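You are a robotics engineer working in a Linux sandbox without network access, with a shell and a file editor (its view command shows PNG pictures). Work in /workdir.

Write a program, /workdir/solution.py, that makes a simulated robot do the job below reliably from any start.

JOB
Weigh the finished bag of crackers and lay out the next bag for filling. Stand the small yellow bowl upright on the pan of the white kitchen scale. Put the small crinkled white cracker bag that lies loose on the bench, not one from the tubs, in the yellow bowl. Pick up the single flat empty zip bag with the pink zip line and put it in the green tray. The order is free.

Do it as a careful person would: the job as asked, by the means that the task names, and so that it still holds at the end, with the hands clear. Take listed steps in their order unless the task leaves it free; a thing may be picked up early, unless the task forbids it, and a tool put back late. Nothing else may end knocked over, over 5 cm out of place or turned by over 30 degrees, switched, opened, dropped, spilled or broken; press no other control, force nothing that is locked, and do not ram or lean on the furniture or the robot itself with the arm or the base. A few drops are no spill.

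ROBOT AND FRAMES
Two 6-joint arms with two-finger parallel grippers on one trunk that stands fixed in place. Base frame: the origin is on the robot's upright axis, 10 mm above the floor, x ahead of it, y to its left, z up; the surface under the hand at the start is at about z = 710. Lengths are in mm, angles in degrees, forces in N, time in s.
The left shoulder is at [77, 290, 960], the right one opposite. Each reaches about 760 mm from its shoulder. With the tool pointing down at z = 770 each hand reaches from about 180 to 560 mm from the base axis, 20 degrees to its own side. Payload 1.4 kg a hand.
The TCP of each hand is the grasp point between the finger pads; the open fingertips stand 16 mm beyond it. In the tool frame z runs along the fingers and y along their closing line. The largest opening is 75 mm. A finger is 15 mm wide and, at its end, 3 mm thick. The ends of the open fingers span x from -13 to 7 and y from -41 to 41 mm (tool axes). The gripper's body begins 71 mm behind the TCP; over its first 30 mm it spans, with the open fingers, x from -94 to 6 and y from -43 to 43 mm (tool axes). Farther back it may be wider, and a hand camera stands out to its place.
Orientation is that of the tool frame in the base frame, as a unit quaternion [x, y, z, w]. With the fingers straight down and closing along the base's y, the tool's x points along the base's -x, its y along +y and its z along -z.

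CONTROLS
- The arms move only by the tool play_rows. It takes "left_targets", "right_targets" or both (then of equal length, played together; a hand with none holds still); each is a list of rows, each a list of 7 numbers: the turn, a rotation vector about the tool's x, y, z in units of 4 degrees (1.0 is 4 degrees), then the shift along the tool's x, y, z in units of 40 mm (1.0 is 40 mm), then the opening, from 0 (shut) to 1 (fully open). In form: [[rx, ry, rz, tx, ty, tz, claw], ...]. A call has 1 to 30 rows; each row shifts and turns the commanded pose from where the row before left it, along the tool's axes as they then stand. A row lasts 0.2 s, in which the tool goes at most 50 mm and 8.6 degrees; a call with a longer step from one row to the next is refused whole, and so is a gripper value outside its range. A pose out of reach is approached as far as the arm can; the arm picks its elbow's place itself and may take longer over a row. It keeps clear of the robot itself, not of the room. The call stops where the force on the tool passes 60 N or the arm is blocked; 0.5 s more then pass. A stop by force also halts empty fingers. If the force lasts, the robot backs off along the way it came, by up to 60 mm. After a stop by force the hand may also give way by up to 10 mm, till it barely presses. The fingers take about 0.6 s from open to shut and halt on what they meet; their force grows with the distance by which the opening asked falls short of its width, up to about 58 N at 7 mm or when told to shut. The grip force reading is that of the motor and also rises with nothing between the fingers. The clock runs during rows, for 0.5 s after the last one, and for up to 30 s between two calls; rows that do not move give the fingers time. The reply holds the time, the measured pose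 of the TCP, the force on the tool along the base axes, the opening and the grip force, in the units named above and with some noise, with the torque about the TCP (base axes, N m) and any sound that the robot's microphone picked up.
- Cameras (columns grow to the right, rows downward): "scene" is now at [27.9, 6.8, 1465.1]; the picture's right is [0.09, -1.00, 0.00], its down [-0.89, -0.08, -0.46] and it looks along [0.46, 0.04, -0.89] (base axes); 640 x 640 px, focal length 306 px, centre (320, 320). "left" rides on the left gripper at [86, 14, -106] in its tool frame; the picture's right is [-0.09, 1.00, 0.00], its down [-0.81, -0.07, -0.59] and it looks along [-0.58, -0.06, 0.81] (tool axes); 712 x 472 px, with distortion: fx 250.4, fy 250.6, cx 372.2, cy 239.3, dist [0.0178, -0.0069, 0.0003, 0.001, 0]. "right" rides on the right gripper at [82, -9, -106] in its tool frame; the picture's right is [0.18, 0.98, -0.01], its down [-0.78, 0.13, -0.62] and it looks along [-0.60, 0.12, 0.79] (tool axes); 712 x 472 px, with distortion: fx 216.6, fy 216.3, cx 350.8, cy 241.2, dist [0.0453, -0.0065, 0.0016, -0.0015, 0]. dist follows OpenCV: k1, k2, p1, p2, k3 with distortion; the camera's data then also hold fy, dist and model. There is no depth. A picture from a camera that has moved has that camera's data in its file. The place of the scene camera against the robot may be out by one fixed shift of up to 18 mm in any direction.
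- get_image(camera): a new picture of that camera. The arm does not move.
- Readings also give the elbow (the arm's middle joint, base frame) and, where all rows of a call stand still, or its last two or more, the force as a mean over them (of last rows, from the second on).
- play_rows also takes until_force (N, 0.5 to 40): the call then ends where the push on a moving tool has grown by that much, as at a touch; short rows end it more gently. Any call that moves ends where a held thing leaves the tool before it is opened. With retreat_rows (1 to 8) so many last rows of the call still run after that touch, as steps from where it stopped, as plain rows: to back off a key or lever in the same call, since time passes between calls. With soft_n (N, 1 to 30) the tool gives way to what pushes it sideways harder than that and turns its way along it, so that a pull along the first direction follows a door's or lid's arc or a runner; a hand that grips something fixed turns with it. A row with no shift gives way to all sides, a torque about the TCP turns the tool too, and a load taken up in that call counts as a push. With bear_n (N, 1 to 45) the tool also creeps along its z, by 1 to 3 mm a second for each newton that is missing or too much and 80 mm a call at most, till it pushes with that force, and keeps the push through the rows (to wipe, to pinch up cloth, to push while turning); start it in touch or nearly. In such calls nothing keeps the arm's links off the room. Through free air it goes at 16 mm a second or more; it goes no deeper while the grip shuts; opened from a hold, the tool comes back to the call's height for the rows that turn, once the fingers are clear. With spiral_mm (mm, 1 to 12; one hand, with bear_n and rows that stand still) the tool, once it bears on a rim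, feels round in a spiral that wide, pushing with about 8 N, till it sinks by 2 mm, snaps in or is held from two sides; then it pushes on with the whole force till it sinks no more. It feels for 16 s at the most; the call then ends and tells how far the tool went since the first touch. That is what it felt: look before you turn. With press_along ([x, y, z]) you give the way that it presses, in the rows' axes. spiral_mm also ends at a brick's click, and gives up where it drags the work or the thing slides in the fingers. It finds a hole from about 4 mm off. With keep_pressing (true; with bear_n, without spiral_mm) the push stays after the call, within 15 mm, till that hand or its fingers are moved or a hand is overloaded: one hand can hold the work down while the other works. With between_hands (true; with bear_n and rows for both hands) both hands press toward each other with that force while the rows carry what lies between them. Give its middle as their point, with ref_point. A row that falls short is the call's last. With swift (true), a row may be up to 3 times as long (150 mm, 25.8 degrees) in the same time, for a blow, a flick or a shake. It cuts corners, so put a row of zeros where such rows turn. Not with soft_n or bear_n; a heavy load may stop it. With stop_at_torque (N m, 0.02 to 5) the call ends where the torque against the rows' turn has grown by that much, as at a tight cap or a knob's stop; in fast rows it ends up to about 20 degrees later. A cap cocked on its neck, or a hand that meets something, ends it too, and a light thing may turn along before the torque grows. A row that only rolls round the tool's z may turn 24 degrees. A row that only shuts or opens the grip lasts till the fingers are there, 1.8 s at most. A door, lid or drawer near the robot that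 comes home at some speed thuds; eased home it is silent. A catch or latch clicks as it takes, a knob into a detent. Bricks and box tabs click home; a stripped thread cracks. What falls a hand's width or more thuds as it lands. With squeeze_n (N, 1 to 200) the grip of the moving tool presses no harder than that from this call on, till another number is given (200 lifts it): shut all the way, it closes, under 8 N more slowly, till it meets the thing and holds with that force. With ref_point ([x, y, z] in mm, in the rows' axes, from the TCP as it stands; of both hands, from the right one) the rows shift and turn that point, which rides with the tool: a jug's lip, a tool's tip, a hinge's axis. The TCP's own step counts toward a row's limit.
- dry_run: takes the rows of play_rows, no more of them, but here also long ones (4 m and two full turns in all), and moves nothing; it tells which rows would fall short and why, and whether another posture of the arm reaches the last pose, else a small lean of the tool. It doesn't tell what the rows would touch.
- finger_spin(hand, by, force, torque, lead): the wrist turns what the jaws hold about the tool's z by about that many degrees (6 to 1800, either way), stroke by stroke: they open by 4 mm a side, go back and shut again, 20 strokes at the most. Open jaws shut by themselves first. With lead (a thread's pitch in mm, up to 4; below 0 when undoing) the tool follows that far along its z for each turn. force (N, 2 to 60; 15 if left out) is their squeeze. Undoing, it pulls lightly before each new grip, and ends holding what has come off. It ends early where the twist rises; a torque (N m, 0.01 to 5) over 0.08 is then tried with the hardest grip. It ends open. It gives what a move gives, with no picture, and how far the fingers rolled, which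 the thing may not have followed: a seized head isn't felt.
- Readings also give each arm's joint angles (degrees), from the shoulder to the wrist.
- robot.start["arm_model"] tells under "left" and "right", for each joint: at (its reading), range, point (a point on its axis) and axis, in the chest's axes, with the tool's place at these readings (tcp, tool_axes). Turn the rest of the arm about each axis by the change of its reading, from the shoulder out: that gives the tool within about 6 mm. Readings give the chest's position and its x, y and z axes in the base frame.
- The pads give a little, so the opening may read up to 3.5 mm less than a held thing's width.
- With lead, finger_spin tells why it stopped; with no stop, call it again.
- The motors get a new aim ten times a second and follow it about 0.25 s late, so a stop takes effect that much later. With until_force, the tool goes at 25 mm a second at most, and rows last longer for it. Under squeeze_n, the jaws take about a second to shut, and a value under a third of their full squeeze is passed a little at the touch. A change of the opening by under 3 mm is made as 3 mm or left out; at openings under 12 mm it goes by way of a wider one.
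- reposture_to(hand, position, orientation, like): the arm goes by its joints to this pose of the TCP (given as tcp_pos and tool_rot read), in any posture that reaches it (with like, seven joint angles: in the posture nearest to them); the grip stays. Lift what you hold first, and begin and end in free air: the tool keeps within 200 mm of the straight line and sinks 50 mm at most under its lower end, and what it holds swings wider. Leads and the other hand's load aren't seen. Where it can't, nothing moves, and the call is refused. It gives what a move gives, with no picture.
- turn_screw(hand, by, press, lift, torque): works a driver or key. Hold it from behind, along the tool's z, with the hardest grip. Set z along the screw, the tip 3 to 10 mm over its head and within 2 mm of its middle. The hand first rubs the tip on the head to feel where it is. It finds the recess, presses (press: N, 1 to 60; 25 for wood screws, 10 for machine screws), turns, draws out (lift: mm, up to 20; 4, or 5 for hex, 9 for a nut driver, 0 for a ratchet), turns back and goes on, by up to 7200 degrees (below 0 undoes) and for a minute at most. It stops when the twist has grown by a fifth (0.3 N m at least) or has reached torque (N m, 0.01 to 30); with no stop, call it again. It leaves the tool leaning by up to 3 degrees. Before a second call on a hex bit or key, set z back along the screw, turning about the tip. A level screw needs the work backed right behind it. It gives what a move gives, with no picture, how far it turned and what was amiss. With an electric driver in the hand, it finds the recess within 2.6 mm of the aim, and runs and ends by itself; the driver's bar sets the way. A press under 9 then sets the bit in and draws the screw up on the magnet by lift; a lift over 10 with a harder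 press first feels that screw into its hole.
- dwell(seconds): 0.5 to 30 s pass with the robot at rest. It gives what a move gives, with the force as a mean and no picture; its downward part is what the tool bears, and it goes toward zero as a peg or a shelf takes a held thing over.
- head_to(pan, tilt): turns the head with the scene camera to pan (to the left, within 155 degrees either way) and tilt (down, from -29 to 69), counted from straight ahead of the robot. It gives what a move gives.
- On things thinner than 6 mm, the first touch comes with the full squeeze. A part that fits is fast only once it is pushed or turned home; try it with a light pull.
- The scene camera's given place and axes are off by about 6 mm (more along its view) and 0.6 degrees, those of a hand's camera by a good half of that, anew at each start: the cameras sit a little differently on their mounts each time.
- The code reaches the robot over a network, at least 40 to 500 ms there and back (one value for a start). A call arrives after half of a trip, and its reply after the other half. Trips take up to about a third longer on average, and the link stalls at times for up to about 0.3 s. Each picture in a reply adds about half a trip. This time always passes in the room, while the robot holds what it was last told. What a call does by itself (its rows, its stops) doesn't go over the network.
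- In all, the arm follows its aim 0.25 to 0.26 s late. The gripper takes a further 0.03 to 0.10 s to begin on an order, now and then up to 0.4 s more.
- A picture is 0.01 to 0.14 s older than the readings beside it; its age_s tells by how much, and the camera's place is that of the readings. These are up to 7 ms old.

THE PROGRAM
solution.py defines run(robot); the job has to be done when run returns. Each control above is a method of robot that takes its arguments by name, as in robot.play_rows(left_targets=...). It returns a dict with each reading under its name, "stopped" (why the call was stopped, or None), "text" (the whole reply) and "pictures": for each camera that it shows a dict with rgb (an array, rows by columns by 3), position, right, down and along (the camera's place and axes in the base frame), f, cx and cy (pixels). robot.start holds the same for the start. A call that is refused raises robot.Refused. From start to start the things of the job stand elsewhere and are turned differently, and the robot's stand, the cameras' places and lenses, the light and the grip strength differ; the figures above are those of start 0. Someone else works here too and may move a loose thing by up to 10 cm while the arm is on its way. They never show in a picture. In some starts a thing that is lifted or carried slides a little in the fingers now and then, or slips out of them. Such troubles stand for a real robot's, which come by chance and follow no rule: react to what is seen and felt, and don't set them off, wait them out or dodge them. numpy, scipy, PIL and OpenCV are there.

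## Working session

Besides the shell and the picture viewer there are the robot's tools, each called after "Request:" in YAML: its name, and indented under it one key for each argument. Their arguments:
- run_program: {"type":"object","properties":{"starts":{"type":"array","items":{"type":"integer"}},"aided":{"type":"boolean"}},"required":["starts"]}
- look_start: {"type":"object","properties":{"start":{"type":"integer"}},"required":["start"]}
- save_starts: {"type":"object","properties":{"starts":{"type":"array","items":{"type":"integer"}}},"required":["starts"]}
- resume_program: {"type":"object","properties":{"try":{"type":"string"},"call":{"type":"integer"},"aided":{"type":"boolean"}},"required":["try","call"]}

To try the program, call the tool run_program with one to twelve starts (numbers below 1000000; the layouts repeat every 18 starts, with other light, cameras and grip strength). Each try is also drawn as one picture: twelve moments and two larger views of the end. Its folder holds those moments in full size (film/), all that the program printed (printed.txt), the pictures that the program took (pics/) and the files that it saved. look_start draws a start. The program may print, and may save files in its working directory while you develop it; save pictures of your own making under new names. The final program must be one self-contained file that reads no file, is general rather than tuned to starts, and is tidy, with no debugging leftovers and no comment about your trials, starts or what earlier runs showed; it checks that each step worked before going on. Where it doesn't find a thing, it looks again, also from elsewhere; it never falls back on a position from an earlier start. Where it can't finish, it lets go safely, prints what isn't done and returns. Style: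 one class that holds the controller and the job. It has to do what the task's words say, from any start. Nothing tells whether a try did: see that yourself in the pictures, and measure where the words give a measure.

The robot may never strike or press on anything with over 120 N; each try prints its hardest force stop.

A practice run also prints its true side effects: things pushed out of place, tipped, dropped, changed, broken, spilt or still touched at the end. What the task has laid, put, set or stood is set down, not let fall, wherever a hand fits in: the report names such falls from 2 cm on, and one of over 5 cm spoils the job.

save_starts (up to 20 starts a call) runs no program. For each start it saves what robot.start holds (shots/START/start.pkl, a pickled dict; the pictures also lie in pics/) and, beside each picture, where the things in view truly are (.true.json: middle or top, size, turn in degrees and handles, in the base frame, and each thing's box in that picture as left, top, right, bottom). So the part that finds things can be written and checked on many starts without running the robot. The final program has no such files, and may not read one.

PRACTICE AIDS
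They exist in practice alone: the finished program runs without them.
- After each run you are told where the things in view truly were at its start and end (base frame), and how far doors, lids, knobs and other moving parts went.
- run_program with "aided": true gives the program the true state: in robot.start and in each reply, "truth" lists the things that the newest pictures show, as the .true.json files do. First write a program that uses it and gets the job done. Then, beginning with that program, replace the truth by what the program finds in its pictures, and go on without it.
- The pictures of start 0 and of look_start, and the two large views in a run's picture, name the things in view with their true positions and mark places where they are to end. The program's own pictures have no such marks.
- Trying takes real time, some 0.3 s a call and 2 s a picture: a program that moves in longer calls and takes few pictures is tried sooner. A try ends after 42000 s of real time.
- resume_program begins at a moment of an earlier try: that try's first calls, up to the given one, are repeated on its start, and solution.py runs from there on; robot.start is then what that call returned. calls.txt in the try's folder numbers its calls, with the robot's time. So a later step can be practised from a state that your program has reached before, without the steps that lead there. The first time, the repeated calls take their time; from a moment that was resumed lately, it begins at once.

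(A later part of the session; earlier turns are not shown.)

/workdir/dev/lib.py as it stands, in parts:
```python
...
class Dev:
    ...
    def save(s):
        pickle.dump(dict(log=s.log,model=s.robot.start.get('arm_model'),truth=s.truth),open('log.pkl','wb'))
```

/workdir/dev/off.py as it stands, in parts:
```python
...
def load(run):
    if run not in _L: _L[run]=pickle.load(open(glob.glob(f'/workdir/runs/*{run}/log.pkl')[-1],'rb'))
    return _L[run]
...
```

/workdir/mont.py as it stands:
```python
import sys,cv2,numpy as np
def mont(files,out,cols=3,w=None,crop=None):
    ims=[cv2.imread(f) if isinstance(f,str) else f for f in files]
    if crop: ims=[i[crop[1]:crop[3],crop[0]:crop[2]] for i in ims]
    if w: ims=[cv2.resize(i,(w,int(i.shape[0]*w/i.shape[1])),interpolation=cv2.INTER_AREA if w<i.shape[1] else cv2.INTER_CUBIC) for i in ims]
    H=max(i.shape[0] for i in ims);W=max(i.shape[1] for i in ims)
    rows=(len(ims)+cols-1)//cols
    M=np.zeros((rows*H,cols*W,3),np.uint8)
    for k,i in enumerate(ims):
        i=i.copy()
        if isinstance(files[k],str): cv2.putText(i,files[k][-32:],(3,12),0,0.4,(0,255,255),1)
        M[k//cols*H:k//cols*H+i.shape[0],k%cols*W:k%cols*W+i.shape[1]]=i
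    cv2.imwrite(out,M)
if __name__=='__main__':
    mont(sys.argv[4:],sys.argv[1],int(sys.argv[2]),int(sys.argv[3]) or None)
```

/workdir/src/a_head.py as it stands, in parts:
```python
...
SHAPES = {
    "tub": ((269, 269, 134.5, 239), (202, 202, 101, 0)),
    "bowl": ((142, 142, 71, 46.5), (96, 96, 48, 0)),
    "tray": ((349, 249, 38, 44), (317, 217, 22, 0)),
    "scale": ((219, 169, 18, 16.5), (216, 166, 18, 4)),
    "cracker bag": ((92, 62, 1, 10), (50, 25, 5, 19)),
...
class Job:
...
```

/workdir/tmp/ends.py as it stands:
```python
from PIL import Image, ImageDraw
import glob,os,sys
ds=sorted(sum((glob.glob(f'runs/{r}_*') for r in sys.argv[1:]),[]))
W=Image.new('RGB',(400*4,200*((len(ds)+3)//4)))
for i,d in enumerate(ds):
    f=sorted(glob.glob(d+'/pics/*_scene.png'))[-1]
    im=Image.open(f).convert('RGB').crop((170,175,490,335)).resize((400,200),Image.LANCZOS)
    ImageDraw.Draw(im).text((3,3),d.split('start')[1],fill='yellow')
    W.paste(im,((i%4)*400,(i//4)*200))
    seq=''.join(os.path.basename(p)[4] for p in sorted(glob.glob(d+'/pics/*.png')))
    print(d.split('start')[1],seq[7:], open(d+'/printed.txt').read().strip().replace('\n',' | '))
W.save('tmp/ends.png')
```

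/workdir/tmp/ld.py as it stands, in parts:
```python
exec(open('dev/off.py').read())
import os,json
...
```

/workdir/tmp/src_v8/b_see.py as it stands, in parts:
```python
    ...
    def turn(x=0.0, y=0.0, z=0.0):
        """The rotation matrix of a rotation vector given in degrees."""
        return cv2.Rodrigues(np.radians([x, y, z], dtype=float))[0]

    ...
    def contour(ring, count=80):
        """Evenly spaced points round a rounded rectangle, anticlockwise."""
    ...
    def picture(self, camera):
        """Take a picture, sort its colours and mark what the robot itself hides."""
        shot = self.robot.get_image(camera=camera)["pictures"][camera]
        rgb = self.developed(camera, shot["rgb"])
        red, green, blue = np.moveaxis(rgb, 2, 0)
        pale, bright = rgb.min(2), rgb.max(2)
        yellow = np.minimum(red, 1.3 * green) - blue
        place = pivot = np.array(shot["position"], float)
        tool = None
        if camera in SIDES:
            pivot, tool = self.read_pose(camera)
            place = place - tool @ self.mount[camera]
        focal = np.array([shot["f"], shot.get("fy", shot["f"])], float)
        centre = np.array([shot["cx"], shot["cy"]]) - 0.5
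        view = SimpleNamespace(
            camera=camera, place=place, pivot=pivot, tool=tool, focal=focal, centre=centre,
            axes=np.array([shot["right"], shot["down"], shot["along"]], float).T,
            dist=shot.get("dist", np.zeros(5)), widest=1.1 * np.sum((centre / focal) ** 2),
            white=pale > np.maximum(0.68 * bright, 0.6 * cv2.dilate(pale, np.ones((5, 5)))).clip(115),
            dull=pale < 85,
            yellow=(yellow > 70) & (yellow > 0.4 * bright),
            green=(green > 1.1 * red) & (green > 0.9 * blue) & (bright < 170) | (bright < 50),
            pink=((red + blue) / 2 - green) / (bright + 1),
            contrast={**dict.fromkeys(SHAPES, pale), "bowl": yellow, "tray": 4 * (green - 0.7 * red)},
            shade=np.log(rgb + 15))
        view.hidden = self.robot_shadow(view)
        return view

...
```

View /workdir/tmp/extra.png

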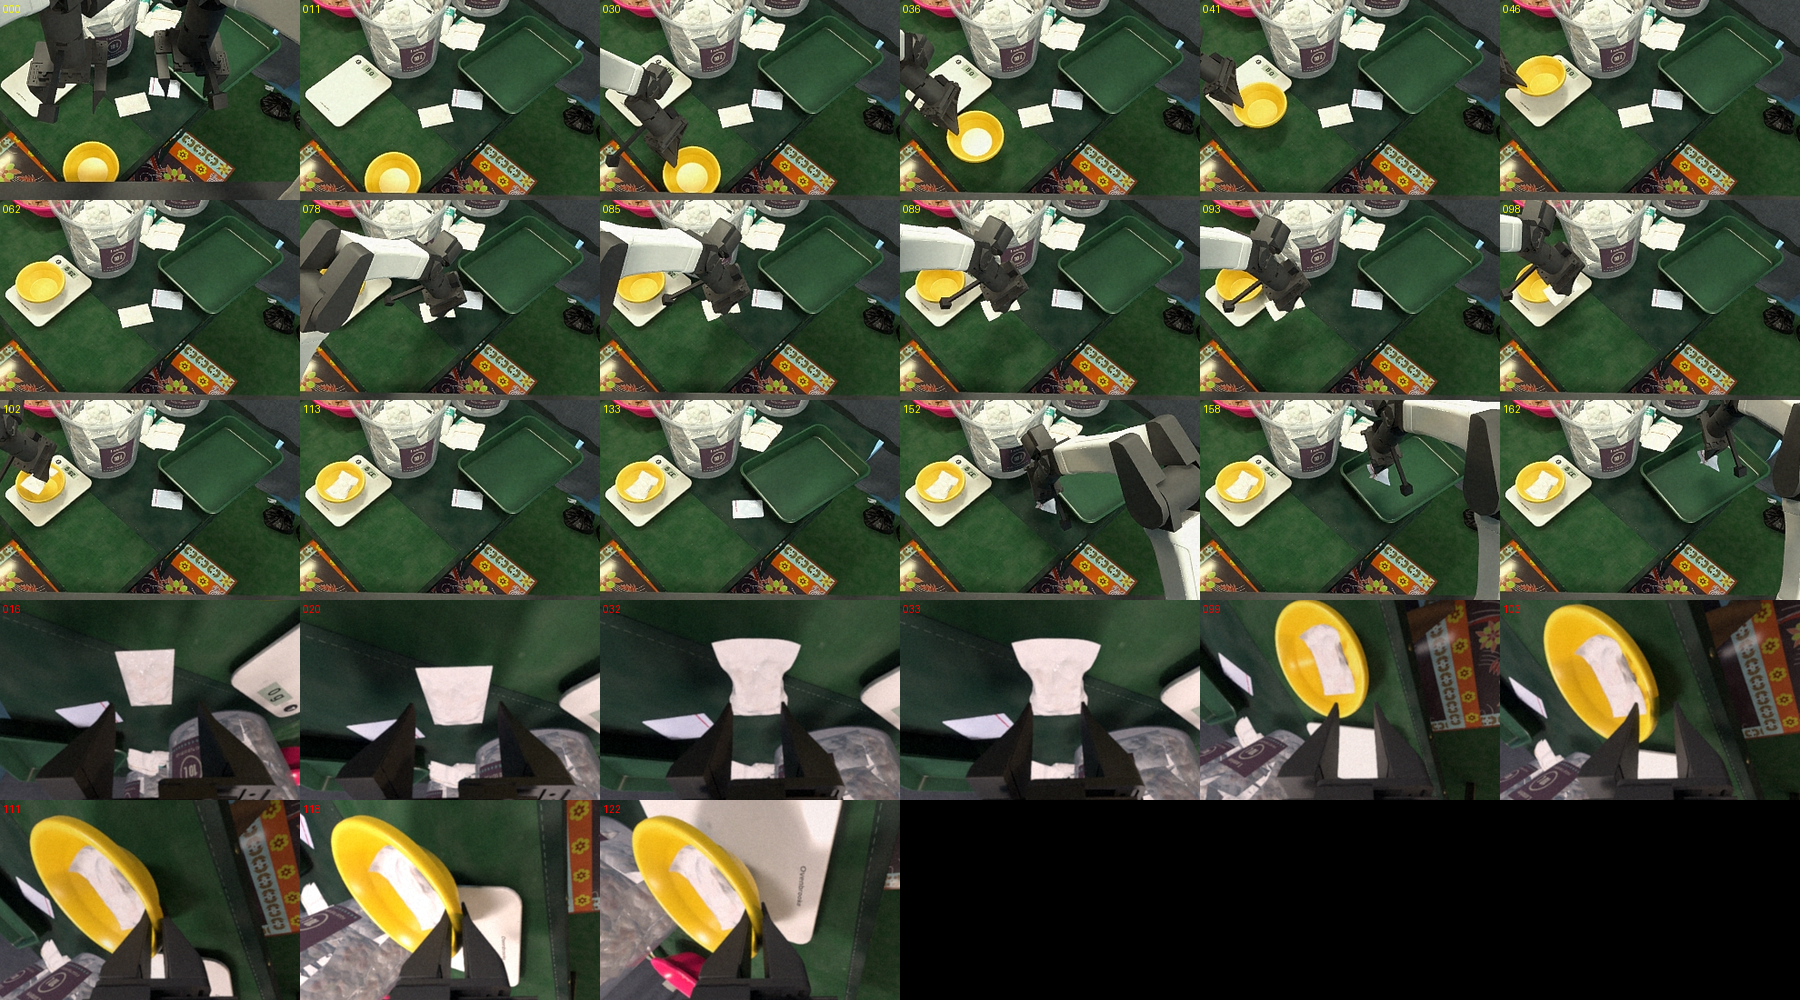

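View /workdir/tmp/ends.png

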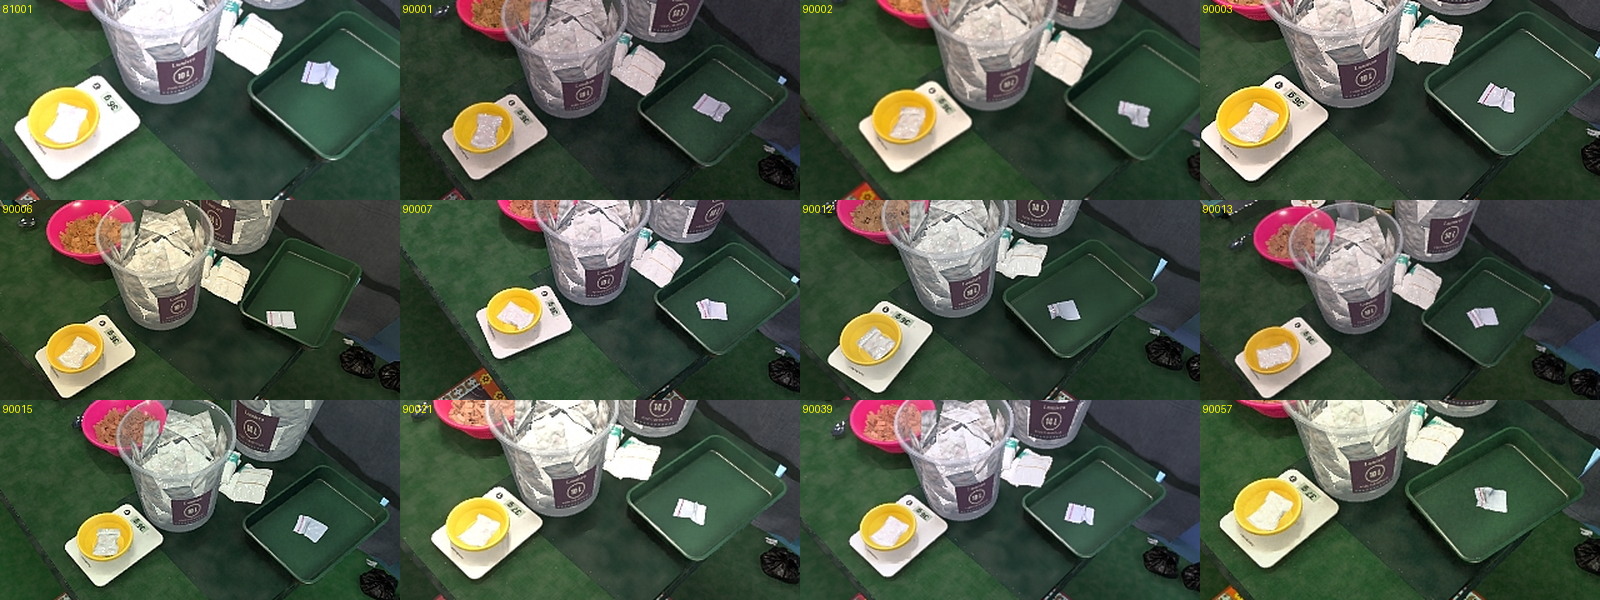

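```bash
cd /workdir && ls runs/057_start90057/film; python3 - <<'E'
exec(open('dev/off.py').read())
import json,os
d='runs/057_start90057/pics/'
fs=[f for f in sorted(glob.glob(d+'*_right.png')) if 113<int(os.path.basename(f)[:3])<145]
ims=[]
for f in fs:
    c=json.load(open(f[:-4]+'.json')); im=cv2.imread(f)
    A=np.array([c['right'],c['down'],c['along']]); P=np.array(c['position'])
    for (x,y,t),col in (((609,-290,130),(0,0,255)),((573,-237,125),(255,255,0))):
        pts=Job.contour(SHAPES['tray'][0])@Job.turn(z=t).T+[x,y,728]
        L=(pts-P)@A.T
        for l in L[L[:,2]>20]:
            u=l[:2]/l[2]*c['f']+[c['cx'],c['cy']]
            if abs(u).max()<2000: cv2.circle(im,tuple(u.round().astype(int).tolist()),2,col,-1)
    cv2.putText(im,os.path.basename(f)+' %d'%P[2],(3,20),0,.6,(0,255,255),1); ims.append(im)
cv2.imwrite('tmp/extra.png',np.vstack([np.hstack(ims[:2]),np.hstack(ims[2:4])]))
E
```

```text
00_0s.png
01_32s.png
02_52s.png
03_62s.png
04_84s.png
05_105s.png
06_125s.png
07_145s.png
08_179s.png
09_205s.png
10_251s.png
11_281s.png
```

View /workdir/tmp/extra.png

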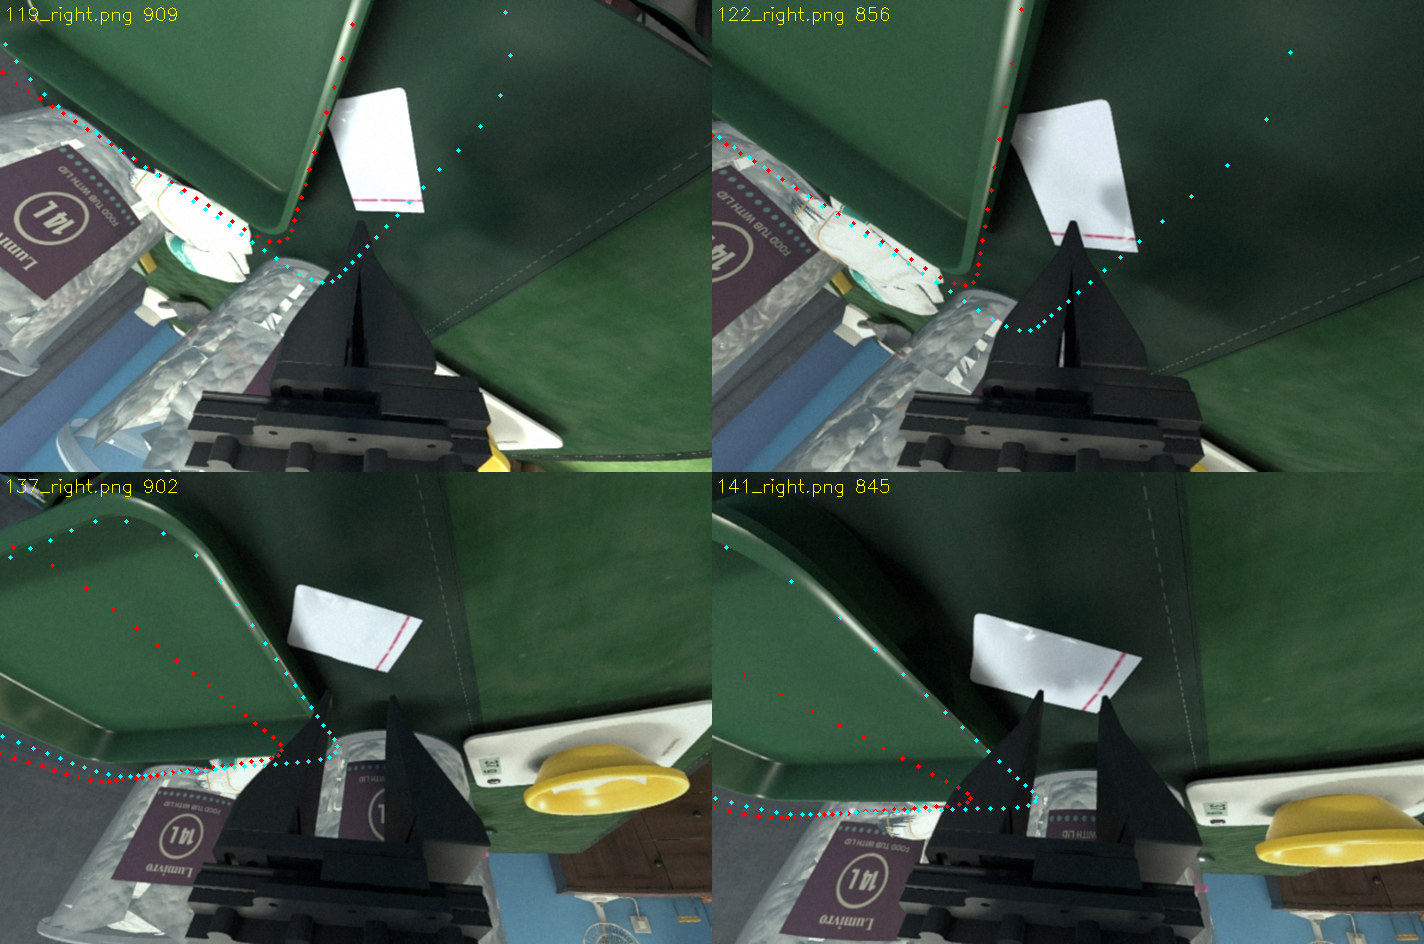

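Request:
run_program:
  starts: [90000,90004,90005,90008,90009,90010,90011,90014,90016,90017,90025,90030]

```text
start 90000: the program ran to its end; ended at 210 s after 115 calls; force stops 0; side effects: none; picture: runs/058_start90000/film.png
truly, at the start (base frame, mm): small yellow bowl middle [313.0, 155.0, 734.0], turned 42.0 degrees; kitchen scale pan top [439.0, 282.0, 728.0], turned 49.0 degrees; fresh cracker bag middle [383.0, -12.0, 720.0], turned -104.0 degrees; weighing bowl top [313.0, 155.0, 714.0], turned 42.0 degrees; empty zip bag middle [473.0, -99.0, 711.0], its own corners [[437.0, -142.0, 711.0], [499.0, -150.0, 711.0], [509.0, -58.0, 711.0], [448.0, -51.0, 711.0]], 100% lying open; green tray top [599.0, -285.0, 714.0], turned 136.0 degrees; mixed cracker bag middle [560.0, 160.0, 876.0], turned -121.0 degrees; mixed cracker bag middle [550.0, 84.0, 863.0], turned -85.0 degrees; mixed cracker bag middle [585.0, 101.0, 908.0], turned 110.0 degrees; mixed cracker bag middle [559.0, 142.0, 811.0], turned -128.0 degrees; kitchen scale middle [452.0, 270.0, 719.0], turned 49.0 degrees; mixed cracker bag middle [606.0, 125.0, 898.0], turned -135.0 degrees; mixed cracker bag middle [606.0, 166.0, 850.0], turned -123.0 degrees; mixed cracker bag middle [620.0, 194.0, 899.0], turned -154.0 degrees; mixed cracker bag middle [557.0, 71.0, 813.0], turned -68.0 degrees; mixed cracker bag middle [610.0, 195.0, 841.0], turned -167.0 degrees
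truly, at the end (base frame, mm): small yellow bowl middle [440.0, 283.0, 752.0], turned 87.0 degrees; kitchen scale pan top [439.0, 282.0, 728.0], turned 49.0 degrees; fresh cracker bag middle [440.0, 283.0, 746.0]; weighing bowl top [440.0, 283.0, 732.0], turned 87.0 degrees; empty zip bag middle [605.0, -295.0, 718.0], its own corners [[575.0, -332.0, 715.0], [637.0, -334.0, 716.0], [629.0, -254.0, 717.0], [571.0, -269.0, 718.0]], 83% lying open; green tray top [599.0, -285.0, 714.0], turned 136.0 degrees; kitchen scale middle [452.0, 270.0, 719.0], turned 49.0 degrees; mixed cracker bag middle [560.0, 160.0, 876.0], turned -121.0 degrees; kitchen scale tare button middle [553.0, 255.0, 729.0], slid to -0.0 (shut 0.0, open 2.0)
truly, parts that move: kitchen scale tare button slides from 0 (shut) to 2 (open) mm: -0 at the start, -0 to -0 on the way, -0 at the end

start 90004: the program ran to its end; ended at 227 s after 135 calls; force stops 0; side effects: none; picture: runs/058_start90004/film.png
truly, at the start (base frame, mm): small yellow bowl middle [320.0, 150.0, 751.0], turned 133.0 degrees; kitchen scale pan top [542.0, 313.0, 745.0], turned 33.0 degrees; fresh cracker bag middle [439.0, 14.0, 737.0], turned -25.0 degrees; weighing bowl top [320.0, 150.0, 731.0], turned 133.0 degrees; empty zip bag middle [560.0, -63.0, 728.0], its own corners [[527.0, -109.0, 728.0], [588.0, -112.0, 727.0], [593.0, -20.0, 727.0], [531.0, -17.0, 727.0]], 100% lying open; green tray top [700.0, -219.0, 731.0], turned 146.0 degrees; mixed cracker bag middle [623.0, 124.0, 880.0], turned -80.0 degrees; mixed cracker bag middle [628.0, 200.0, 892.0], turned -117.0 degrees; hanging edge of the table cloth middle [544.0, -213.0, 669.0], its own corners [[376.0, -73.0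, 507.0], [721.0, -365.0, 681.0], [721.0, -364.0, 707.0], [366.0, -62.0, 707.0]], 37% lying open; mixed cracker bag middle [657.0, 144.0, 925.0], turned 114.0 degrees; mixed cracker bag middle [628.0, 183.0, 828.0], turned -124.0 degrees; mixed cracker bag middle [665.0, 74.0, 907.0], turned 20.0 degrees; mixed cracker bag middle [677.0, 169.0, 915.0], turned -131.0 degrees; kitchen scale middle [552.0, 298.0, 736.0], turned 33.0 degrees; mixed cracker bag middle [673.0, 209.0, 867.0], turned -119.0 degrees; mixed cracker bag middle [676.0, 56.0, 867.0], turned 158.0 degrees
truly, at the end (base frame, mm): small yellow bowl middle [542.0, 314.0, 769.0], turned 59.0 degrees; kitchen scale pan top [542.0, 313.0, 745.0], turned 33.0 degrees; fresh cracker bag middle [540.0, 319.0, 763.0]; weighing bowl top [542.0, 314.0, 749.0], turned 59.0 degrees; empty zip bag middle [624.0, -164.0, 736.0], its own corners [[582.0, -189.0, 731.0], [638.0, -207.0, 737.0], [667.0, -142.0, 731.0], [616.0, -118.0, 748.0]], 82% lying open; green tray top [700.0, -219.0, 731.0], turned 145.0 degrees; kitchen scale middle [552.0, 298.0, 736.0], turned 33.0 degrees
truly, parts that move: kitchen scale tare button slides from 0 (shut) to 2 (open) mm: -0 at the start, -0 to -0 on the way, -0 at the end

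start 90005: the program ran to its end; ended at 259 s after 129 calls; force stops 0; side effects: none; picture: runs/058_start90005/film.png
truly, at the start (base frame, mm): small yellow bowl middle [348.0, 199.0, 751.0], turned -146.0 degrees; kitchen scale pan top [537.0, 271.0, 745.0], turned 45.0 degrees; fresh cracker bag middle [406.0, -12.0, 737.0], turned -91.0 degrees; weighing bowl top [348.0, 199.0, 731.0], turned -146.0 degrees; empty zip bag middle [508.0, -96.0, 728.0], its own corners [[468.0, -135.0, 728.0], [528.0, -149.0, 728.0], [548.0, -59.0, 728.0], [488.0, -46.0, 728.0]], 100% lying open; green tray top [619.0, -284.0, 731.0], turned -49.0 degrees; mixed cracker bag middle [600.0, 79.0, 880.0], turned -89.0 degrees; mixed cracker bag middle [617.0, 153.0, 893.0], turned -125.0 degrees; hanging edge of the table cloth middle [471.0, -243.0, 670.0], its own corners [[326.0, -78.0, 508.0], [622.0, -419.0, 682.0], [623.0, -419.0, 708.0], [318.0, -66.0, 708.0]], 37% lying open; mixed cracker bag middle [634.0, 22.0, 908.0], turned 11.0 degrees; mixed cracker bag middle [614.0, 136.0, 828.0], turned -132.0 degrees; mixed cracker bag middle [637.0, 93.0, 925.0], turned 105.0 degrees; mixed cracker bag middle [642.0, 3.0, 868.0], turned 149.0 degrees; kitchen scale middle [550.0, 258.0, 736.0], turned 45.0 degrees; mixed cracker bag middle [660.0, 115.0, 916.0], turned -139.0 degrees; mixed cracker bag middle [666.0, 81.0, 876.0], turned -161.0 degrees
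truly, at the end (base frame, mm): small yellow bowl middle [544.0, 269.0, 769.0], turned -122.0 degrees; kitchen scale pan top [537.0, 271.0, 745.0], turned 45.0 degrees; fresh cracker bag middle [544.0, 267.0, 762.0]; weighing bowl top [544.0, 269.0, 749.0], turned -122.0 degrees; empty zip bag middle [586.0, -246.0, 734.0], its own corners [[549.0, -282.0, 732.0], [610.0, -288.0, 732.0], [625.0, -222.0, 732.0], [568.0, -200.0, 733.0]], 92% lying open; green tray top [619.0, -284.0, 731.0], turned -49.0 degrees; kitchen scale middle [550.0, 258.0, 736.0], turned 45.0 degrees
truly, parts that move: kitchen scale tare button slides from 0 (shut) to 2 (open) mm: -0 at the start, -0 to -0 on the way, -0 at the end

start 90008: the program ran to its end; ended at 266 s after 142 calls; force stops 0; side effects: none; picture: runs/058_start90008/film.png
truly, at the start (base frame, mm): small yellow bowl middle [308.0, 131.0, 743.0], turned 148.0 degrees; kitchen scale pan top [548.0, 262.0, 737.0], turned 48.0 degrees; fresh cracker bag middle [388.0, -46.0, 729.0], turned 118.0 degrees; weighing bowl top [308.0, 131.0, 723.0], turned 148.0 degrees; empty zip bag middle [528.0, -129.0, 720.0], its own corners [[487.0, -168.0, 720.0], [547.0, -182.0, 720.0], [568.0, -93.0, 719.0], [508.0, -78.0, 719.0]], 100% lying open; green tray top [635.0, -319.0, 723.0], turned -50.0 degrees; mixed cracker bag middle [623.0, 44.0, 872.0], turned -90.0 degrees; mixed cracker bag middle [660.0, 57.0, 917.0], turned 104.0 degrees; mixed cracker bag middle [656.0, -13.0, 899.0], turned 10.0 degrees; mixed cracker bag middle [638.0, 101.0, 820.0], turned -133.0 degrees; hanging edge of the table cloth middle [487.0, -275.0, 661.0], its own corners [[346.0, -108.0, 500.0], [636.0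, -454.0, 673.0], [636.0, -454.0, 699.0], [338.0, -96.0, 699.0]], 37% lying open; kitchen scale middle [562.0, 250.0, 728.0], turned 48.0 degrees; mixed cracker bag middle [664.0, -32.0, 859.0], turned 148.0 degrees
truly, at the end (base frame, mm): small yellow bowl middle [551.0, 260.0, 761.0], turned -177.0 degrees; kitchen scale pan top [548.0, 262.0, 737.0], turned 48.0 degrees; fresh cracker bag middle [551.0, 258.0, 754.0]; weighing bowl top [551.0, 260.0, 741.0], turned -177.0 degrees; empty zip bag middle [579.0, -237.0, 728.0], its own corners [[548.0, -264.0, 725.0], [594.0, -271.0, 740.0], [610.0, -208.0, 725.0], [550.0, -206.0, 724.0]], 66% lying open; green tray top [635.0, -319.0, 723.0], turned -50.0 degrees; kitchen scale middle [562.0, 250.0, 728.0], turned 48.0 degrees

start 90009: the program ran to its end; ended at 229 s after 117 calls; force stops 0; side effects: none; picture: runs/058_start90009/film.png
truly, at the start (base frame, mm): small yellow bowl middle [311.0, 49.0, 741.0], turned 39.0 degrees; kitchen scale pan top [541.0, 233.0, 735.0], turned 34.0 degrees; fresh cracker bag middle [414.0, -70.0, 727.0], turned 169.0 degrees; weighing bowl top [311.0, 49.0, 721.0], turned 39.0 degrees; empty zip bag middle [522.0, -141.0, 718.0], its own corners [[482.0, -182.0, 718.0], [543.0, -194.0, 718.0], [561.0, -103.0, 718.0], [500.0, -91.0, 718.0]], 100% lying open; green tray top [661.0, -330.0, 721.0], turned -36.0 degrees; mixed cracker bag middle [612.0, 35.0, 870.0], turned -89.0 degrees; mixed cracker bag middle [628.0, 110.0, 883.0], turned -125.0 degrees; mixed cracker bag middle [648.0, 50.0, 915.0], turned 105.0 degrees; mixed cracker bag middle [626.0, 93.0, 818.0], turned -132.0 degrees; kitchen scale middle [551.0, 219.0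, 726.0], turned 34.0 degrees; mixed cracker bag middle [646.0, -21.0, 897.0], turned 12.0 degrees; mixed cracker bag middle [630.0, 52.0, 751.0], turned 12.0 degrees; mixed cracker bag middle [654.0, -40.0, 858.0], turned 149.0 degrees; mixed cracker bag middle [680.0, 141.0, 848.0], turned -172.0 degrees; mixed cracker bag middle [691.0, 140.0, 906.0], turned -159.0 degrees
truly, at the end (base frame, mm): small yellow bowl middle [540.0, 235.0, 759.0], turned 83.0 degrees; kitchen scale pan top [541.0, 233.0, 735.0], turned 34.0 degrees; fresh cracker bag middle [543.0, 232.0, 755.0]; weighing bowl top [540.0, 235.0, 739.0], turned 83.0 degrees; empty zip bag middle [618.0, -296.0, 723.0], its own corners [[595.0, -342.0, 722.0], [657.0, -333.0, 722.0], [637.0, -250.0, 722.0], [580.0, -270.0, 723.0]], 93% lying open; green tray top [661.0, -330.0, 721.0], turned -36.0 degrees; hanging edge of the table cloth middle [483.0, -286.0, 660.0], its own corners [[338.0, -123.0, 498.0], [636.0, -462.0, 672.0], [636.0, -462.0, 697.0], [330.0, -110.0, 697.0]], 37% lying open
truly, parts that move: kitchen scale tare button slides from 0 (shut) to 2 (open) mm: -0 at the start, -0 to -0 on the way, -0 at the end

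start 90010: the program ran to its end; ended at 203 s after 117 calls; force stops 0; side effects: none; picture: runs/058_start90010/film.png
truly, at the start (base frame, mm): small yellow bowl middle [295.0, 88.0, 747.0], turned -117.0 degrees; kitchen scale pan top [491.0, 217.0, 741.0], turned 28.0 degrees; fresh cracker bag middle [356.0, -87.0, 733.0], turned 53.0 degrees; weighing bowl top [295.0, 88.0, 727.0], turned -117.0 degrees; empty zip bag middle [475.0, -150.0, 723.0], its own corners [[436.0, -191.0, 724.0], [497.0, -203.0, 724.0], [514.0, -112.0, 723.0], [453.0, -101.0, 723.0]], 100% lying open; hanging edge of the table cloth middle [438.0, -296.0, 665.0], its own corners [[292.0, -134.0, 503.0], [593.0, -471.0, 677.0], [593.0, -470.0, 703.0], [283.0, -122.0, 703.0]], 37% lying open; mixed cracker bag middle [598.0, -29.0, 903.0], turned 12.0 degrees; mixed cracker bag middle [607.0, -48.0, 863.0], turned 150.0 degrees; mixed cracker bag middle [564.0, 27.0, 876.0], turned -88.0 degrees; mixed cracker bag middle [579.0, 102.0, 888.0], turned -125.0 degrees; mixed cracker bag middle [600.0, 42.0, 920.0], turned 106.0 degrees; mixed cracker bag middle [674.0, -64.0, 907.0], turned 12.0 degrees; green tray middle [620.0, -367.0, 745.0], turned 142.0 degrees; mixed cracker bag middle [576.0, 84.0, 823.0], turned -131.0 degrees; mixed cracker bag middle [641.0, 12.0, 909.0], turned -45.0 degrees; mixed cracker bag middle [587.0, -18.0, 771.0], turned -51.0 degrees
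truly, at the end (base frame, mm): small yellow bowl middle [492.0, 220.0, 765.0], turned -78.0 degrees; kitchen scale pan top [491.0, 217.0, 741.0], turned 28.0 degrees; fresh cracker bag middle [488.0, 222.0, 760.0]; weighing bowl top [492.0, 220.0, 745.0], turned -78.0 degrees; empty zip bag middle [582.0, -334.0, 729.0], its own corners [[552.0, -370.0, 734.0], [612.0, -370.0, 734.0], [614.0, -301.0, 727.0], [552.0, -300.0, 727.0]], 81% lying open; green tray top [620.0, -367.0, 727.0], turned 142.0 degrees; hanging edge of the table cloth middle [438.0, -296.0, 665.0], its own corners [[292.0, -134.0, 503.0], [593.0, -471.0, 677.0], [593.0, -470.0, 703.0], [283.0, -122.0, 703.0]], 37% lying open; kitchen scale middle [499.0, 201.0, 732.0], turned 28.0 degrees; green tray middle [620.0, -367.0, 745.0], turned 142.0 degrees
truly, parts that move: kitchen scale tare button slides from 0 (shut) to 2 (open) mm: -0 at the start, -0 to -0 on the way, -0 at the end

start 90011: the program ran to its end; ended at 208 s after 122 calls; force stops 0; side effects: none; picture: runs/058_start90011/film.png
truly, at the start (base frame, mm): small yellow bowl middle [313.0, 162.0, 742.0], turned 155.0 degrees; kitchen scale pan top [472.0, 290.0, 737.0], turned 56.0 degrees; fresh cracker bag middle [432.0, -1.0, 728.0], turned 55.0 degrees; weighing bowl top [313.0, 162.0, 723.0], turned 155.0 degrees; empty zip bag middle [521.0, -96.0, 719.0], its own corners [[486.0, -140.0, 719.0], [547.0, -145.0, 719.0], [556.0, -54.0, 719.0], [494.0, -49.0, 719.0]], 100% lying open; green tray top [655.0, -267.0, 723.0], turned -42.0 degrees; mixed cracker bag middle [595.0, 166.0, 884.0], turned -118.0 degrees; hanging edge of the table cloth middle [503.0, -246.0, 661.0], its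 own corners [[338.0, -103.0, 499.0], [677.0, -401.0, 673.0], [677.0, -401.0, 699.0], [328.0, -92.0, 699.0]], 37% lying open; mixed cracker bag middle [589.0, 90.0, 871.0], turned -82.0 degrees; kitchen scale middle [487.0, 280.0, 728.0], turned 56.0 degrees; mixed cracker bag middle [630.0, 38.0, 899.0], turned 19.0 degrees; mixed cracker bag middle [623.0, 109.0, 916.0], turned 113.0 degrees; mixed cracker bag middle [641.0, 20.0, 859.0], turned 156.0 degrees; mixed cracker bag middle [595.0, 148.0, 819.0], turned -125.0 degrees; mixed cracker bag middle [643.0, 134.0, 907.0], turned -132.0 degrees; mixed cracker bag middle [597.0, 77.0, 821.0], turned -65.0 degrees
truly, at the end (base frame, mm): small yellow bowl middle [475.0, 290.0, 760.0], turned -162.0 degrees; kitchen scale pan top [472.0, 290.0, 737.0], turned 56.0 degrees; fresh cracker bag middle [474.0, 290.0, 755.0]; weighing bowl top [475.0, 290.0, 741.0], turned -162.0 degrees; empty zip bag middle [654.0, -265.0, 726.0], its own corners [[617.0, -299.0, 724.0], [678.0, -311.0, 723.0], [686.0, -229.0, 724.0], [629.0, -229.0, 725.0]], 89% lying open; green tray top [655.0, -267.0, 723.0], turned -42.0 degrees; kitchen scale middle [487.0, 280.0, 728.0], turned 56.0 degrees; kitchen scale tare button middle [589.0, 278.0, 738.0], slid to -0.0 (shut 0.0, open 2.0)
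truly, parts that move: kitchen scale tare button slides from 0 (shut) to 2 (open) mm: -0 at the start, -0 to -0 on the way, -0 at the end

start 90014: the program ran to its end; ended at 236 s after 111 calls; force stops 0; side effects: none; picture: runs/058_start90014/film.png
truly, at the start (base frame, mm): small yellow bowl middle [285.0, 122.0, 749.0], turned 92.0 degrees; kitchen scale pan top [476.0, 223.0, 743.0], turned 42.0 degrees; fresh cracker bag middle [412.0, -30.0, 735.0], turned -79.0 degrees; weighing bowl top [285.0, 122.0, 729.0], turned 92.0 degrees; empty zip bag middle [449.0, -155.0, 726.0], its own corners [[411.0, -197.0, 726.0], [472.0, -207.0, 726.0], [487.0, -116.0, 725.0], [426.0, -106.0, 725.0]], 100% lying open; green tray top [618.0, -393.0, 729.0], turned -33.0 degrees; mixed cracker bag middle [549.0, 99.0, 891.0], turned -124.0 degrees; mixed cracker bag middle [535.0, 24.0, 878.0], turned -87.0 degrees; mixed cracker bag middle [571.0, 39.0, 923.0], turned 107.0 degrees; mixed cracker bag middle [547.0, 81.0, 826.0], turned -131.0 degrees; mixed cracker bag middle [594.0, 62.0, 913.0], turned -138.0 degrees; mixed cracker bag middle [542.0, 10.0, 828.0], turned -71.0 degrees; mixed cracker bag middle [595.0, 102.0, 865.0], turned -126.0 degrees; mixed cracker bag middle [570.0, -32.0, 905.0], turned 13.0 degrees; kitchen scale middle [488.0, 209.0, 734.0], turned 42.0 degrees; mixed cracker bag middle [611.0, 130.0, 913.0], turned -157.0 degrees
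truly, at the end (base frame, mm): small yellow bowl middle [474.0, 225.0, 767.0], turned 113.0 degrees; kitchen scale pan top [476.0, 223.0, 743.0], turned 42.0 degrees; fresh cracker bag middle [474.0, 229.0, 760.0]; weighing bowl top [474.0, 225.0, 747.0], turned 113.0 degrees; empty zip bag middle [576.0, -368.0, 733.0], its own corners [[535.0, -392.0, 736.0], [591.0, -414.0, 736.0], [614.0, -341.0, 729.0], [556.0, -327.0, 738.0]], 83% lying open; green tray top [618.0, -393.0, 729.0], turned -33.0 degrees; hanging edge of the table cloth middle [415.0, -301.0, 667.0], its own corners [[266.0, -142.0, 506.0], [572.0, -473.0, 679.0], [572.0, -473.0, 705.0], [257.0, -130.0, 705.0]], 37% lying open; kitchen scale middle [488.0, 209.0, 734.0], turned 42.0 degrees; green tray middle [618.0, -393.0, 747.0], turned -33.0 degrees
truly, parts that move: kitchen scale tare button slides from 0 (shut) to 2 (open) mm: -0 at the start, -0 to -0 on the way, -0 at the end

start 90016: the program ran to its end; ended at 201 s after 122 calls; force stops 0; side effects: none; picture: runs/058_start90016/film.png
truly, at the start (base frame, mm): small yellow bowl middle [297.0, 102.0, 744.0], turned 142.0 degrees; kitchen scale pan top [529.0, 255.0, 738.0], turned 41.0 degrees; fresh cracker bag middle [401.0, -77.0, 730.0], turned 131.0 degrees; weighing bowl top [297.0, 102.0, 724.0], turned 142.0 degrees; empty zip bag middle [520.0, -157.0, 721.0], its own corners [[482.0, -199.0, 721.0], [543.0, -209.0, 721.0], [558.0, -118.0, 721.0], [496.0, -108.0, 721.0]], 100% lying open; green tray top [670.0, -363.0, 724.0], turned -35.0 degrees; mixed cracker bag middle [641.0, -33.0, 900.0], turned 13.0 degrees; mixed cracker bag middle [618.0, 97.0, 886.0], turned -124.0 degrees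; hanging edge of the table cloth middle [486.0, -303.0, 663.0], its own corners [[336.0, -144.0, 501.0], [644.0, -475.0, 674.0], [644.0, -474.0, 700.0], [328.0, -132.0, 700.0]], 37% lying open; mixed cracker bag middle [649.0, -52.0, 861.0], turned 151.0 degrees; mixed cracker bag middle [605.0, 22.0, 873.0], turned -87.0 degrees; mixed cracker bag middle [617.0, 80.0, 821.0], turned -130.0 degrees; mixed cracker bag middle [641.0, 38.0, 918.0], turned 107.0 degrees; kitchen scale middle [540.0, 241.0, 729.0], turned 41.0 degrees; mixed cracker bag middle [663.0, 61.0, 908.0], turned -137.0 degrees; mixed cracker bag middle [629.0, -22.0, 769.0], turned -50.0 degrees
truly, at the end (base frame, mm): small yellow bowl middle [529.0, 256.0, 762.0], turned -170.0 degrees; kitchen scale pan top [529.0, 255.0, 738.0], turned 41.0 degrees; fresh cracker bag middle [525.0, 254.0, 754.0]; weighing bowl top [529.0, 256.0, 742.0], turned -170.0 degrees; empty zip bag middle [590.0, -309.0, 728.0], its own corners [[557.0, -344.0, 735.0], [615.0, -350.0, 734.0], [623.0, -279.0, 725.0], [567.0, -269.0, 732.0]], 84% lying open; green tray top [670.0, -363.0, 724.0], turned -35.0 degrees; kitchen scale middle [540.0, 241.0, 729.0], turned 41.0 degrees; hanging edge of the table cloth middle [486.0, -303.0, 663.0], its own corners [[336.0, -144.0, 501.0], [644.0, -475.0, 674.0], [644.0, -474.0, 700.0], [328.0, -132.0, 700.0]], 37% lying open
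truly, parts that move: kitchen scale tare button slides from 0 (shut) to 2 (open) mm: -0 at the start, -0 to -0 on the way, -0 at the end

start 90017: the program ran to its end; ended at 257 s after 138 calls; force stops 0; side effects: none; picture: runs/058_start90017/film.png
truly, at the start (base frame, mm): small yellow bowl middle [281.0, 170.0, 735.0], turned -48.0 degrees; kitchen scale pan top [495.0, 281.0, 729.0], turned 62.0 degrees; fresh cracker bag middle [394.0, -33.0, 721.0], turned 42.0 degrees; weighing bowl top [281.0, 170.0, 715.0], turned -48.0 degrees; empty zip bag middle [507.0, -81.0, 712.0], its own corners [[472.0, -126.0, 712.0], [533.0, -131.0, 711.0], [541.0, -40.0, 711.0], [479.0, -35.0, 711.0]], 100% lying open; green tray top [628.0, -255.0, 715.0], turned -44.0 degrees; mixed cracker bag middle [580.0, 103.0, 864.0], turned -83.0 degrees; mixed cracker bag middle [589.0, 178.0, 877.0], turned -120.0 degrees; mixed cracker bag middle [615.0, 120.0, 908.0], turned 111.0 degrees; mixed cracker bag middle [620.0, 50.0, 891.0], turned 17.0 degrees; mixed cracker bag middle [588.0, 161.0, 812.0], turned -126.0 degrees; mixed cracker bag middle [636.0, 145.0, 899.0], turned -134.0 degrees; kitchen scale middle [511.0, 272.0, 720.0], turned 62.0 degrees; mixed cracker bag middle [646.0, 111.0, 859.0], turned -155.0 degrees; mixed cracker bag middle [647.0, 143.0, 880.0], turned 109.0 degrees; mixed cracker bag middle [659.0, 95.0, 898.0], turned -40.0 degrees
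truly, at the end (base frame, mm): small yellow bowl middle [496.0, 281.0, 753.0], turned 9.0 degrees; kitchen scale pan top [495.0, 281.0, 729.0], turned 62.0 degrees; fresh cracker bag middle [494.0, 283.0, 747.0]; weighing bowl top [496.0, 281.0, 733.0], turned 9.0 degrees; empty zip bag middle [595.0, -214.0, 718.0], its own corners [[564.0, -255.0, 715.0], [626.0, -254.0, 717.0], [627.0, -178.0, 715.0], [568.0, -177.0, 726.0]], 90% lying open; green tray top [628.0, -255.0, 715.0], turned -45.0 degrees; kitchen scale middle [511.0, 272.0, 720.0], turned 62.0 degrees; mixed cracker bag middle [589.0, 178.0, 877.0], turned -120.0 degrees
truly, parts that move: kitchen scale tare button slides from 0 (shut) to 2 (open) mm: -0 at the start, -0 to -0 on the way, -0 at the end

start 90025: the program ran to its end; ended at 252 s after 143 calls; force stops 0; side effects: none; picture: runs/058_start90025/film.png
truly, at the start (base frame, mm): small yellow bowl middle [379.0, 104.0, 742.0], turned -88.0 degrees; kitchen scale pan top [551.0, 192.0, 736.0], turned 28.0 degrees; fresh cracker bag middle [500.0, -50.0, 728.0], turned 65.0 degrees; weighing bowl top [379.0, 104.0, 722.0], turned -88.0 degrees; empty zip bag middle [531.0, -181.0, 719.0], its own corners [[489.0, -220.0, 719.0], [549.0, -235.0, 719.0], [572.0, -146.0, 719.0], [512.0, -131.0, 719.0]], 100% lying open; green tray top [635.0, -373.0, 722.0], turned -51.0 degrees; kitchen scale middle [560.0, 176.0, 727.0], turned 28.0 degrees; mixed cracker bag middle [647.0, 64.0, 884.0], turned -127.0 degrees; mixed cracker bag middle [629.0, -10.0, 871.0], turned -91.0 degrees; mixed cracker bag middle [644.0, 46.0, 819.0], turned -134.0 degrees; mixed cracker bag middle [666.0, 3.0, 916.0], turned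 103.0 degrees; mixed cracker bag middle [635.0, -24.0, 821.0], turned -75.0 degrees; mixed cracker bag middle [661.0, -68.0, 899.0], turned 9.0 degrees; mixed cracker bag middle [690.0, 24.0, 907.0], turned -141.0 degrees; mixed cracker bag middle [694.0, 64.0, 858.0], turned -130.0 degrees; kitchen scale tare button middle [648.0, 126.0, 737.0], slid to -0.0 (shut 0.0, open 2.0)
truly, at the end (base frame, mm): small yellow bowl middle [558.0, 193.0, 760.0], turned -118.0 degrees; kitchen scale pan top [551.0, 192.0, 736.0], turned 28.0 degrees; fresh cracker bag middle [560.0, 192.0, 753.0]; weighing bowl top [558.0, 193.0, 740.0], turned -118.0 degrees; empty zip bag middle [591.0, -349.0, 725.0], its own corners [[551.0, -370.0, 726.0], [601.0, -398.0, 729.0], [633.0, -322.0, 723.0], [575.0, -303.0, 726.0]], 89% lying open; green tray top [635.0, -373.0, 722.0], turned -51.0 degrees; hanging edge of the table cloth middle [488.0, -327.0, 661.0], its own corners [[349.0, -158.0, 499.0], [633.0, -509.0, 673.0], [634.0, -508.0, 699.0], [342.0, -145.0, 699.0]], 37% lying open
truly, parts that move: kitchen scale tare button slides from 0 (shut) to 2 (open) mm: -0 at the start, -0 to -0 on the way, -0 at the end

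start 90030: the program ran to its end; ended at 291 s after 143 calls; force stops 0; side effects: none; picture: runs/058_start90030/film.png
truly, at the start (base frame, mm): small yellow bowl middle [314.0, 118.0, 749.0], turned 149.0 degrees; kitchen scale pan top [450.0, 267.0, 743.0], turned 58.0 degrees; fresh cracker bag middle [380.0, -84.0, 735.0], turned -77.0 degrees; weighing bowl top [314.0, 118.0, 729.0], turned 149.0 degrees; empty zip bag middle [491.0, -121.0, 725.0], its own corners [[456.0, -166.0, 725.0], [517.0, -172.0, 725.0], [526.0, -80.0, 725.0], [464.0, -74.0, 725.0]], 100% lying open; green tray top [599.0, -245.0, 729.0], turned 127.0 degrees; mixed cracker bag middle [570.0, 139.0, 890.0], turned -119.0 degrees; mixed cracker bag middle [562.0, 63.0, 878.0], turned -83.0 degrees; kitchen scale middle [465.0, 258.0, 734.0], turned 58.0 degrees; mixed cracker bag middle [596.0, 82.0, 922.0], turned 112.0 degrees; mixed cracker bag middle [569.0, 122.0, 825.0], turned -126.0 degrees; mixed cracker bag middle [617.0, 106.0, 913.0], turned -133.0 degrees; mixed cracker bag middle [570.0, 50.0, 827.0], turned -66.0 degrees; mixed cracker bag middle [615.0, 146.0, 865.0], turned -121.0 degrees; mixed cracker bag middle [629.0, 176.0, 913.0], turned -153.0 degrees; mixed cracker bag middle [602.0, 11.0, 905.0], turned 18.0 degrees
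truly, at the end (base frame, mm): small yellow bowl middle [454.0, 268.0, 767.0], turned 151.0 degrees; kitchen scale pan top [450.0, 267.0, 743.0], turned 58.0 degrees; fresh cracker bag middle [453.0, 264.0, 761.0]; weighing bowl top [454.0, 268.0, 747.0], turned 151.0 degrees; empty zip bag middle [564.0, -197.0, 737.0], its own corners [[539.0, -224.0, 730.0], [594.0, -224.0, 738.0], [593.0, -169.0, 729.0], [535.0, -168.0, 737.0]], 58% lying open; green tray top [600.0, -243.0, 729.0], turned 126.0 degrees; kitchen scale middle [465.0, 258.0, 734.0], turned 58.0 degrees; kitchen scale tare button middle [567.0, 259.0, 744.0], slid to -0.0 (shut 0.0, open 2.0); hanging edge of the table cloth middle [469.0, -270.0, 667.0], its own corners [[307.0, -123.0, 505.0], [639.0, -429.0, 679.0], [640.0, -429.0, 705.0], [298.0, -112.0, 705.0]], 37% lying open
truly, parts that move: kitchen scale tare button slides from 0 (shut) to 2 (open) mm: -0 at the start, -0 to -0 on the way, -0 at the end
```

```bash
cd /workdir && python3 tmp/ends.py 058; python3 -c "
from PIL import Image, ImageDraw
import glob,os
W=Image.new('RGB',(250*7,210*4))
for r,d in enumerate(['058_start90008','058_start90030','057_start90013','058_start90004']):
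    al=sorted(glob.glob(f'runs/{d}/pics/*.png')); seq=''.join(os.path.basename(p)[4] for p in al)
    k=seq.rfind('srr'); fs=[f for f in al[k:] if 'right' in f][:7]
    for i,f in enumerate(fs):
        im=Image.open(f).convert('RGB').crop((180,70,536,370)).resize((250,210),Image.LANCZOS)
        ImageDraw.Draw(im).text((3,3),d[-5:]+' '+os.path.basename(f)[:3],fill='yellow'); W.paste(im,(i*250,r*210))
W.save('tmp/vz.png')
"
```

```text
90000 sllslslslsllslslslsrrsrsrsrsrs 
90004 srrsrsrsrsllslslslsrrsrrsrsrsrs 
90005 sllslslslsllslslslsrrsrrsrsrsrs 
90008 srrsrsrsrsllslslslsrrsrrrrsrsrsrs 
90009 srrsrsrsrsllslslslslsrrsrsrsrs 
90010 sllslslslsllslslslsrrsrsrsrs 
90011 sllslslslsllslslslsrrsrsrsrsrs 
90014 sllslslslsllslslslsrrsrsrsrs 
90016 srrsrsrsrsllslslslsrrsrsrsrs 
90017 sllslslslsllslslslsrrsrrsrsrsrs 
90025 sllslslslsslslsllslslslsrrsrrsrsrsrs 
90030 srrsrsrsrsllslslslsrrsrrrrsrsrsrs 
```

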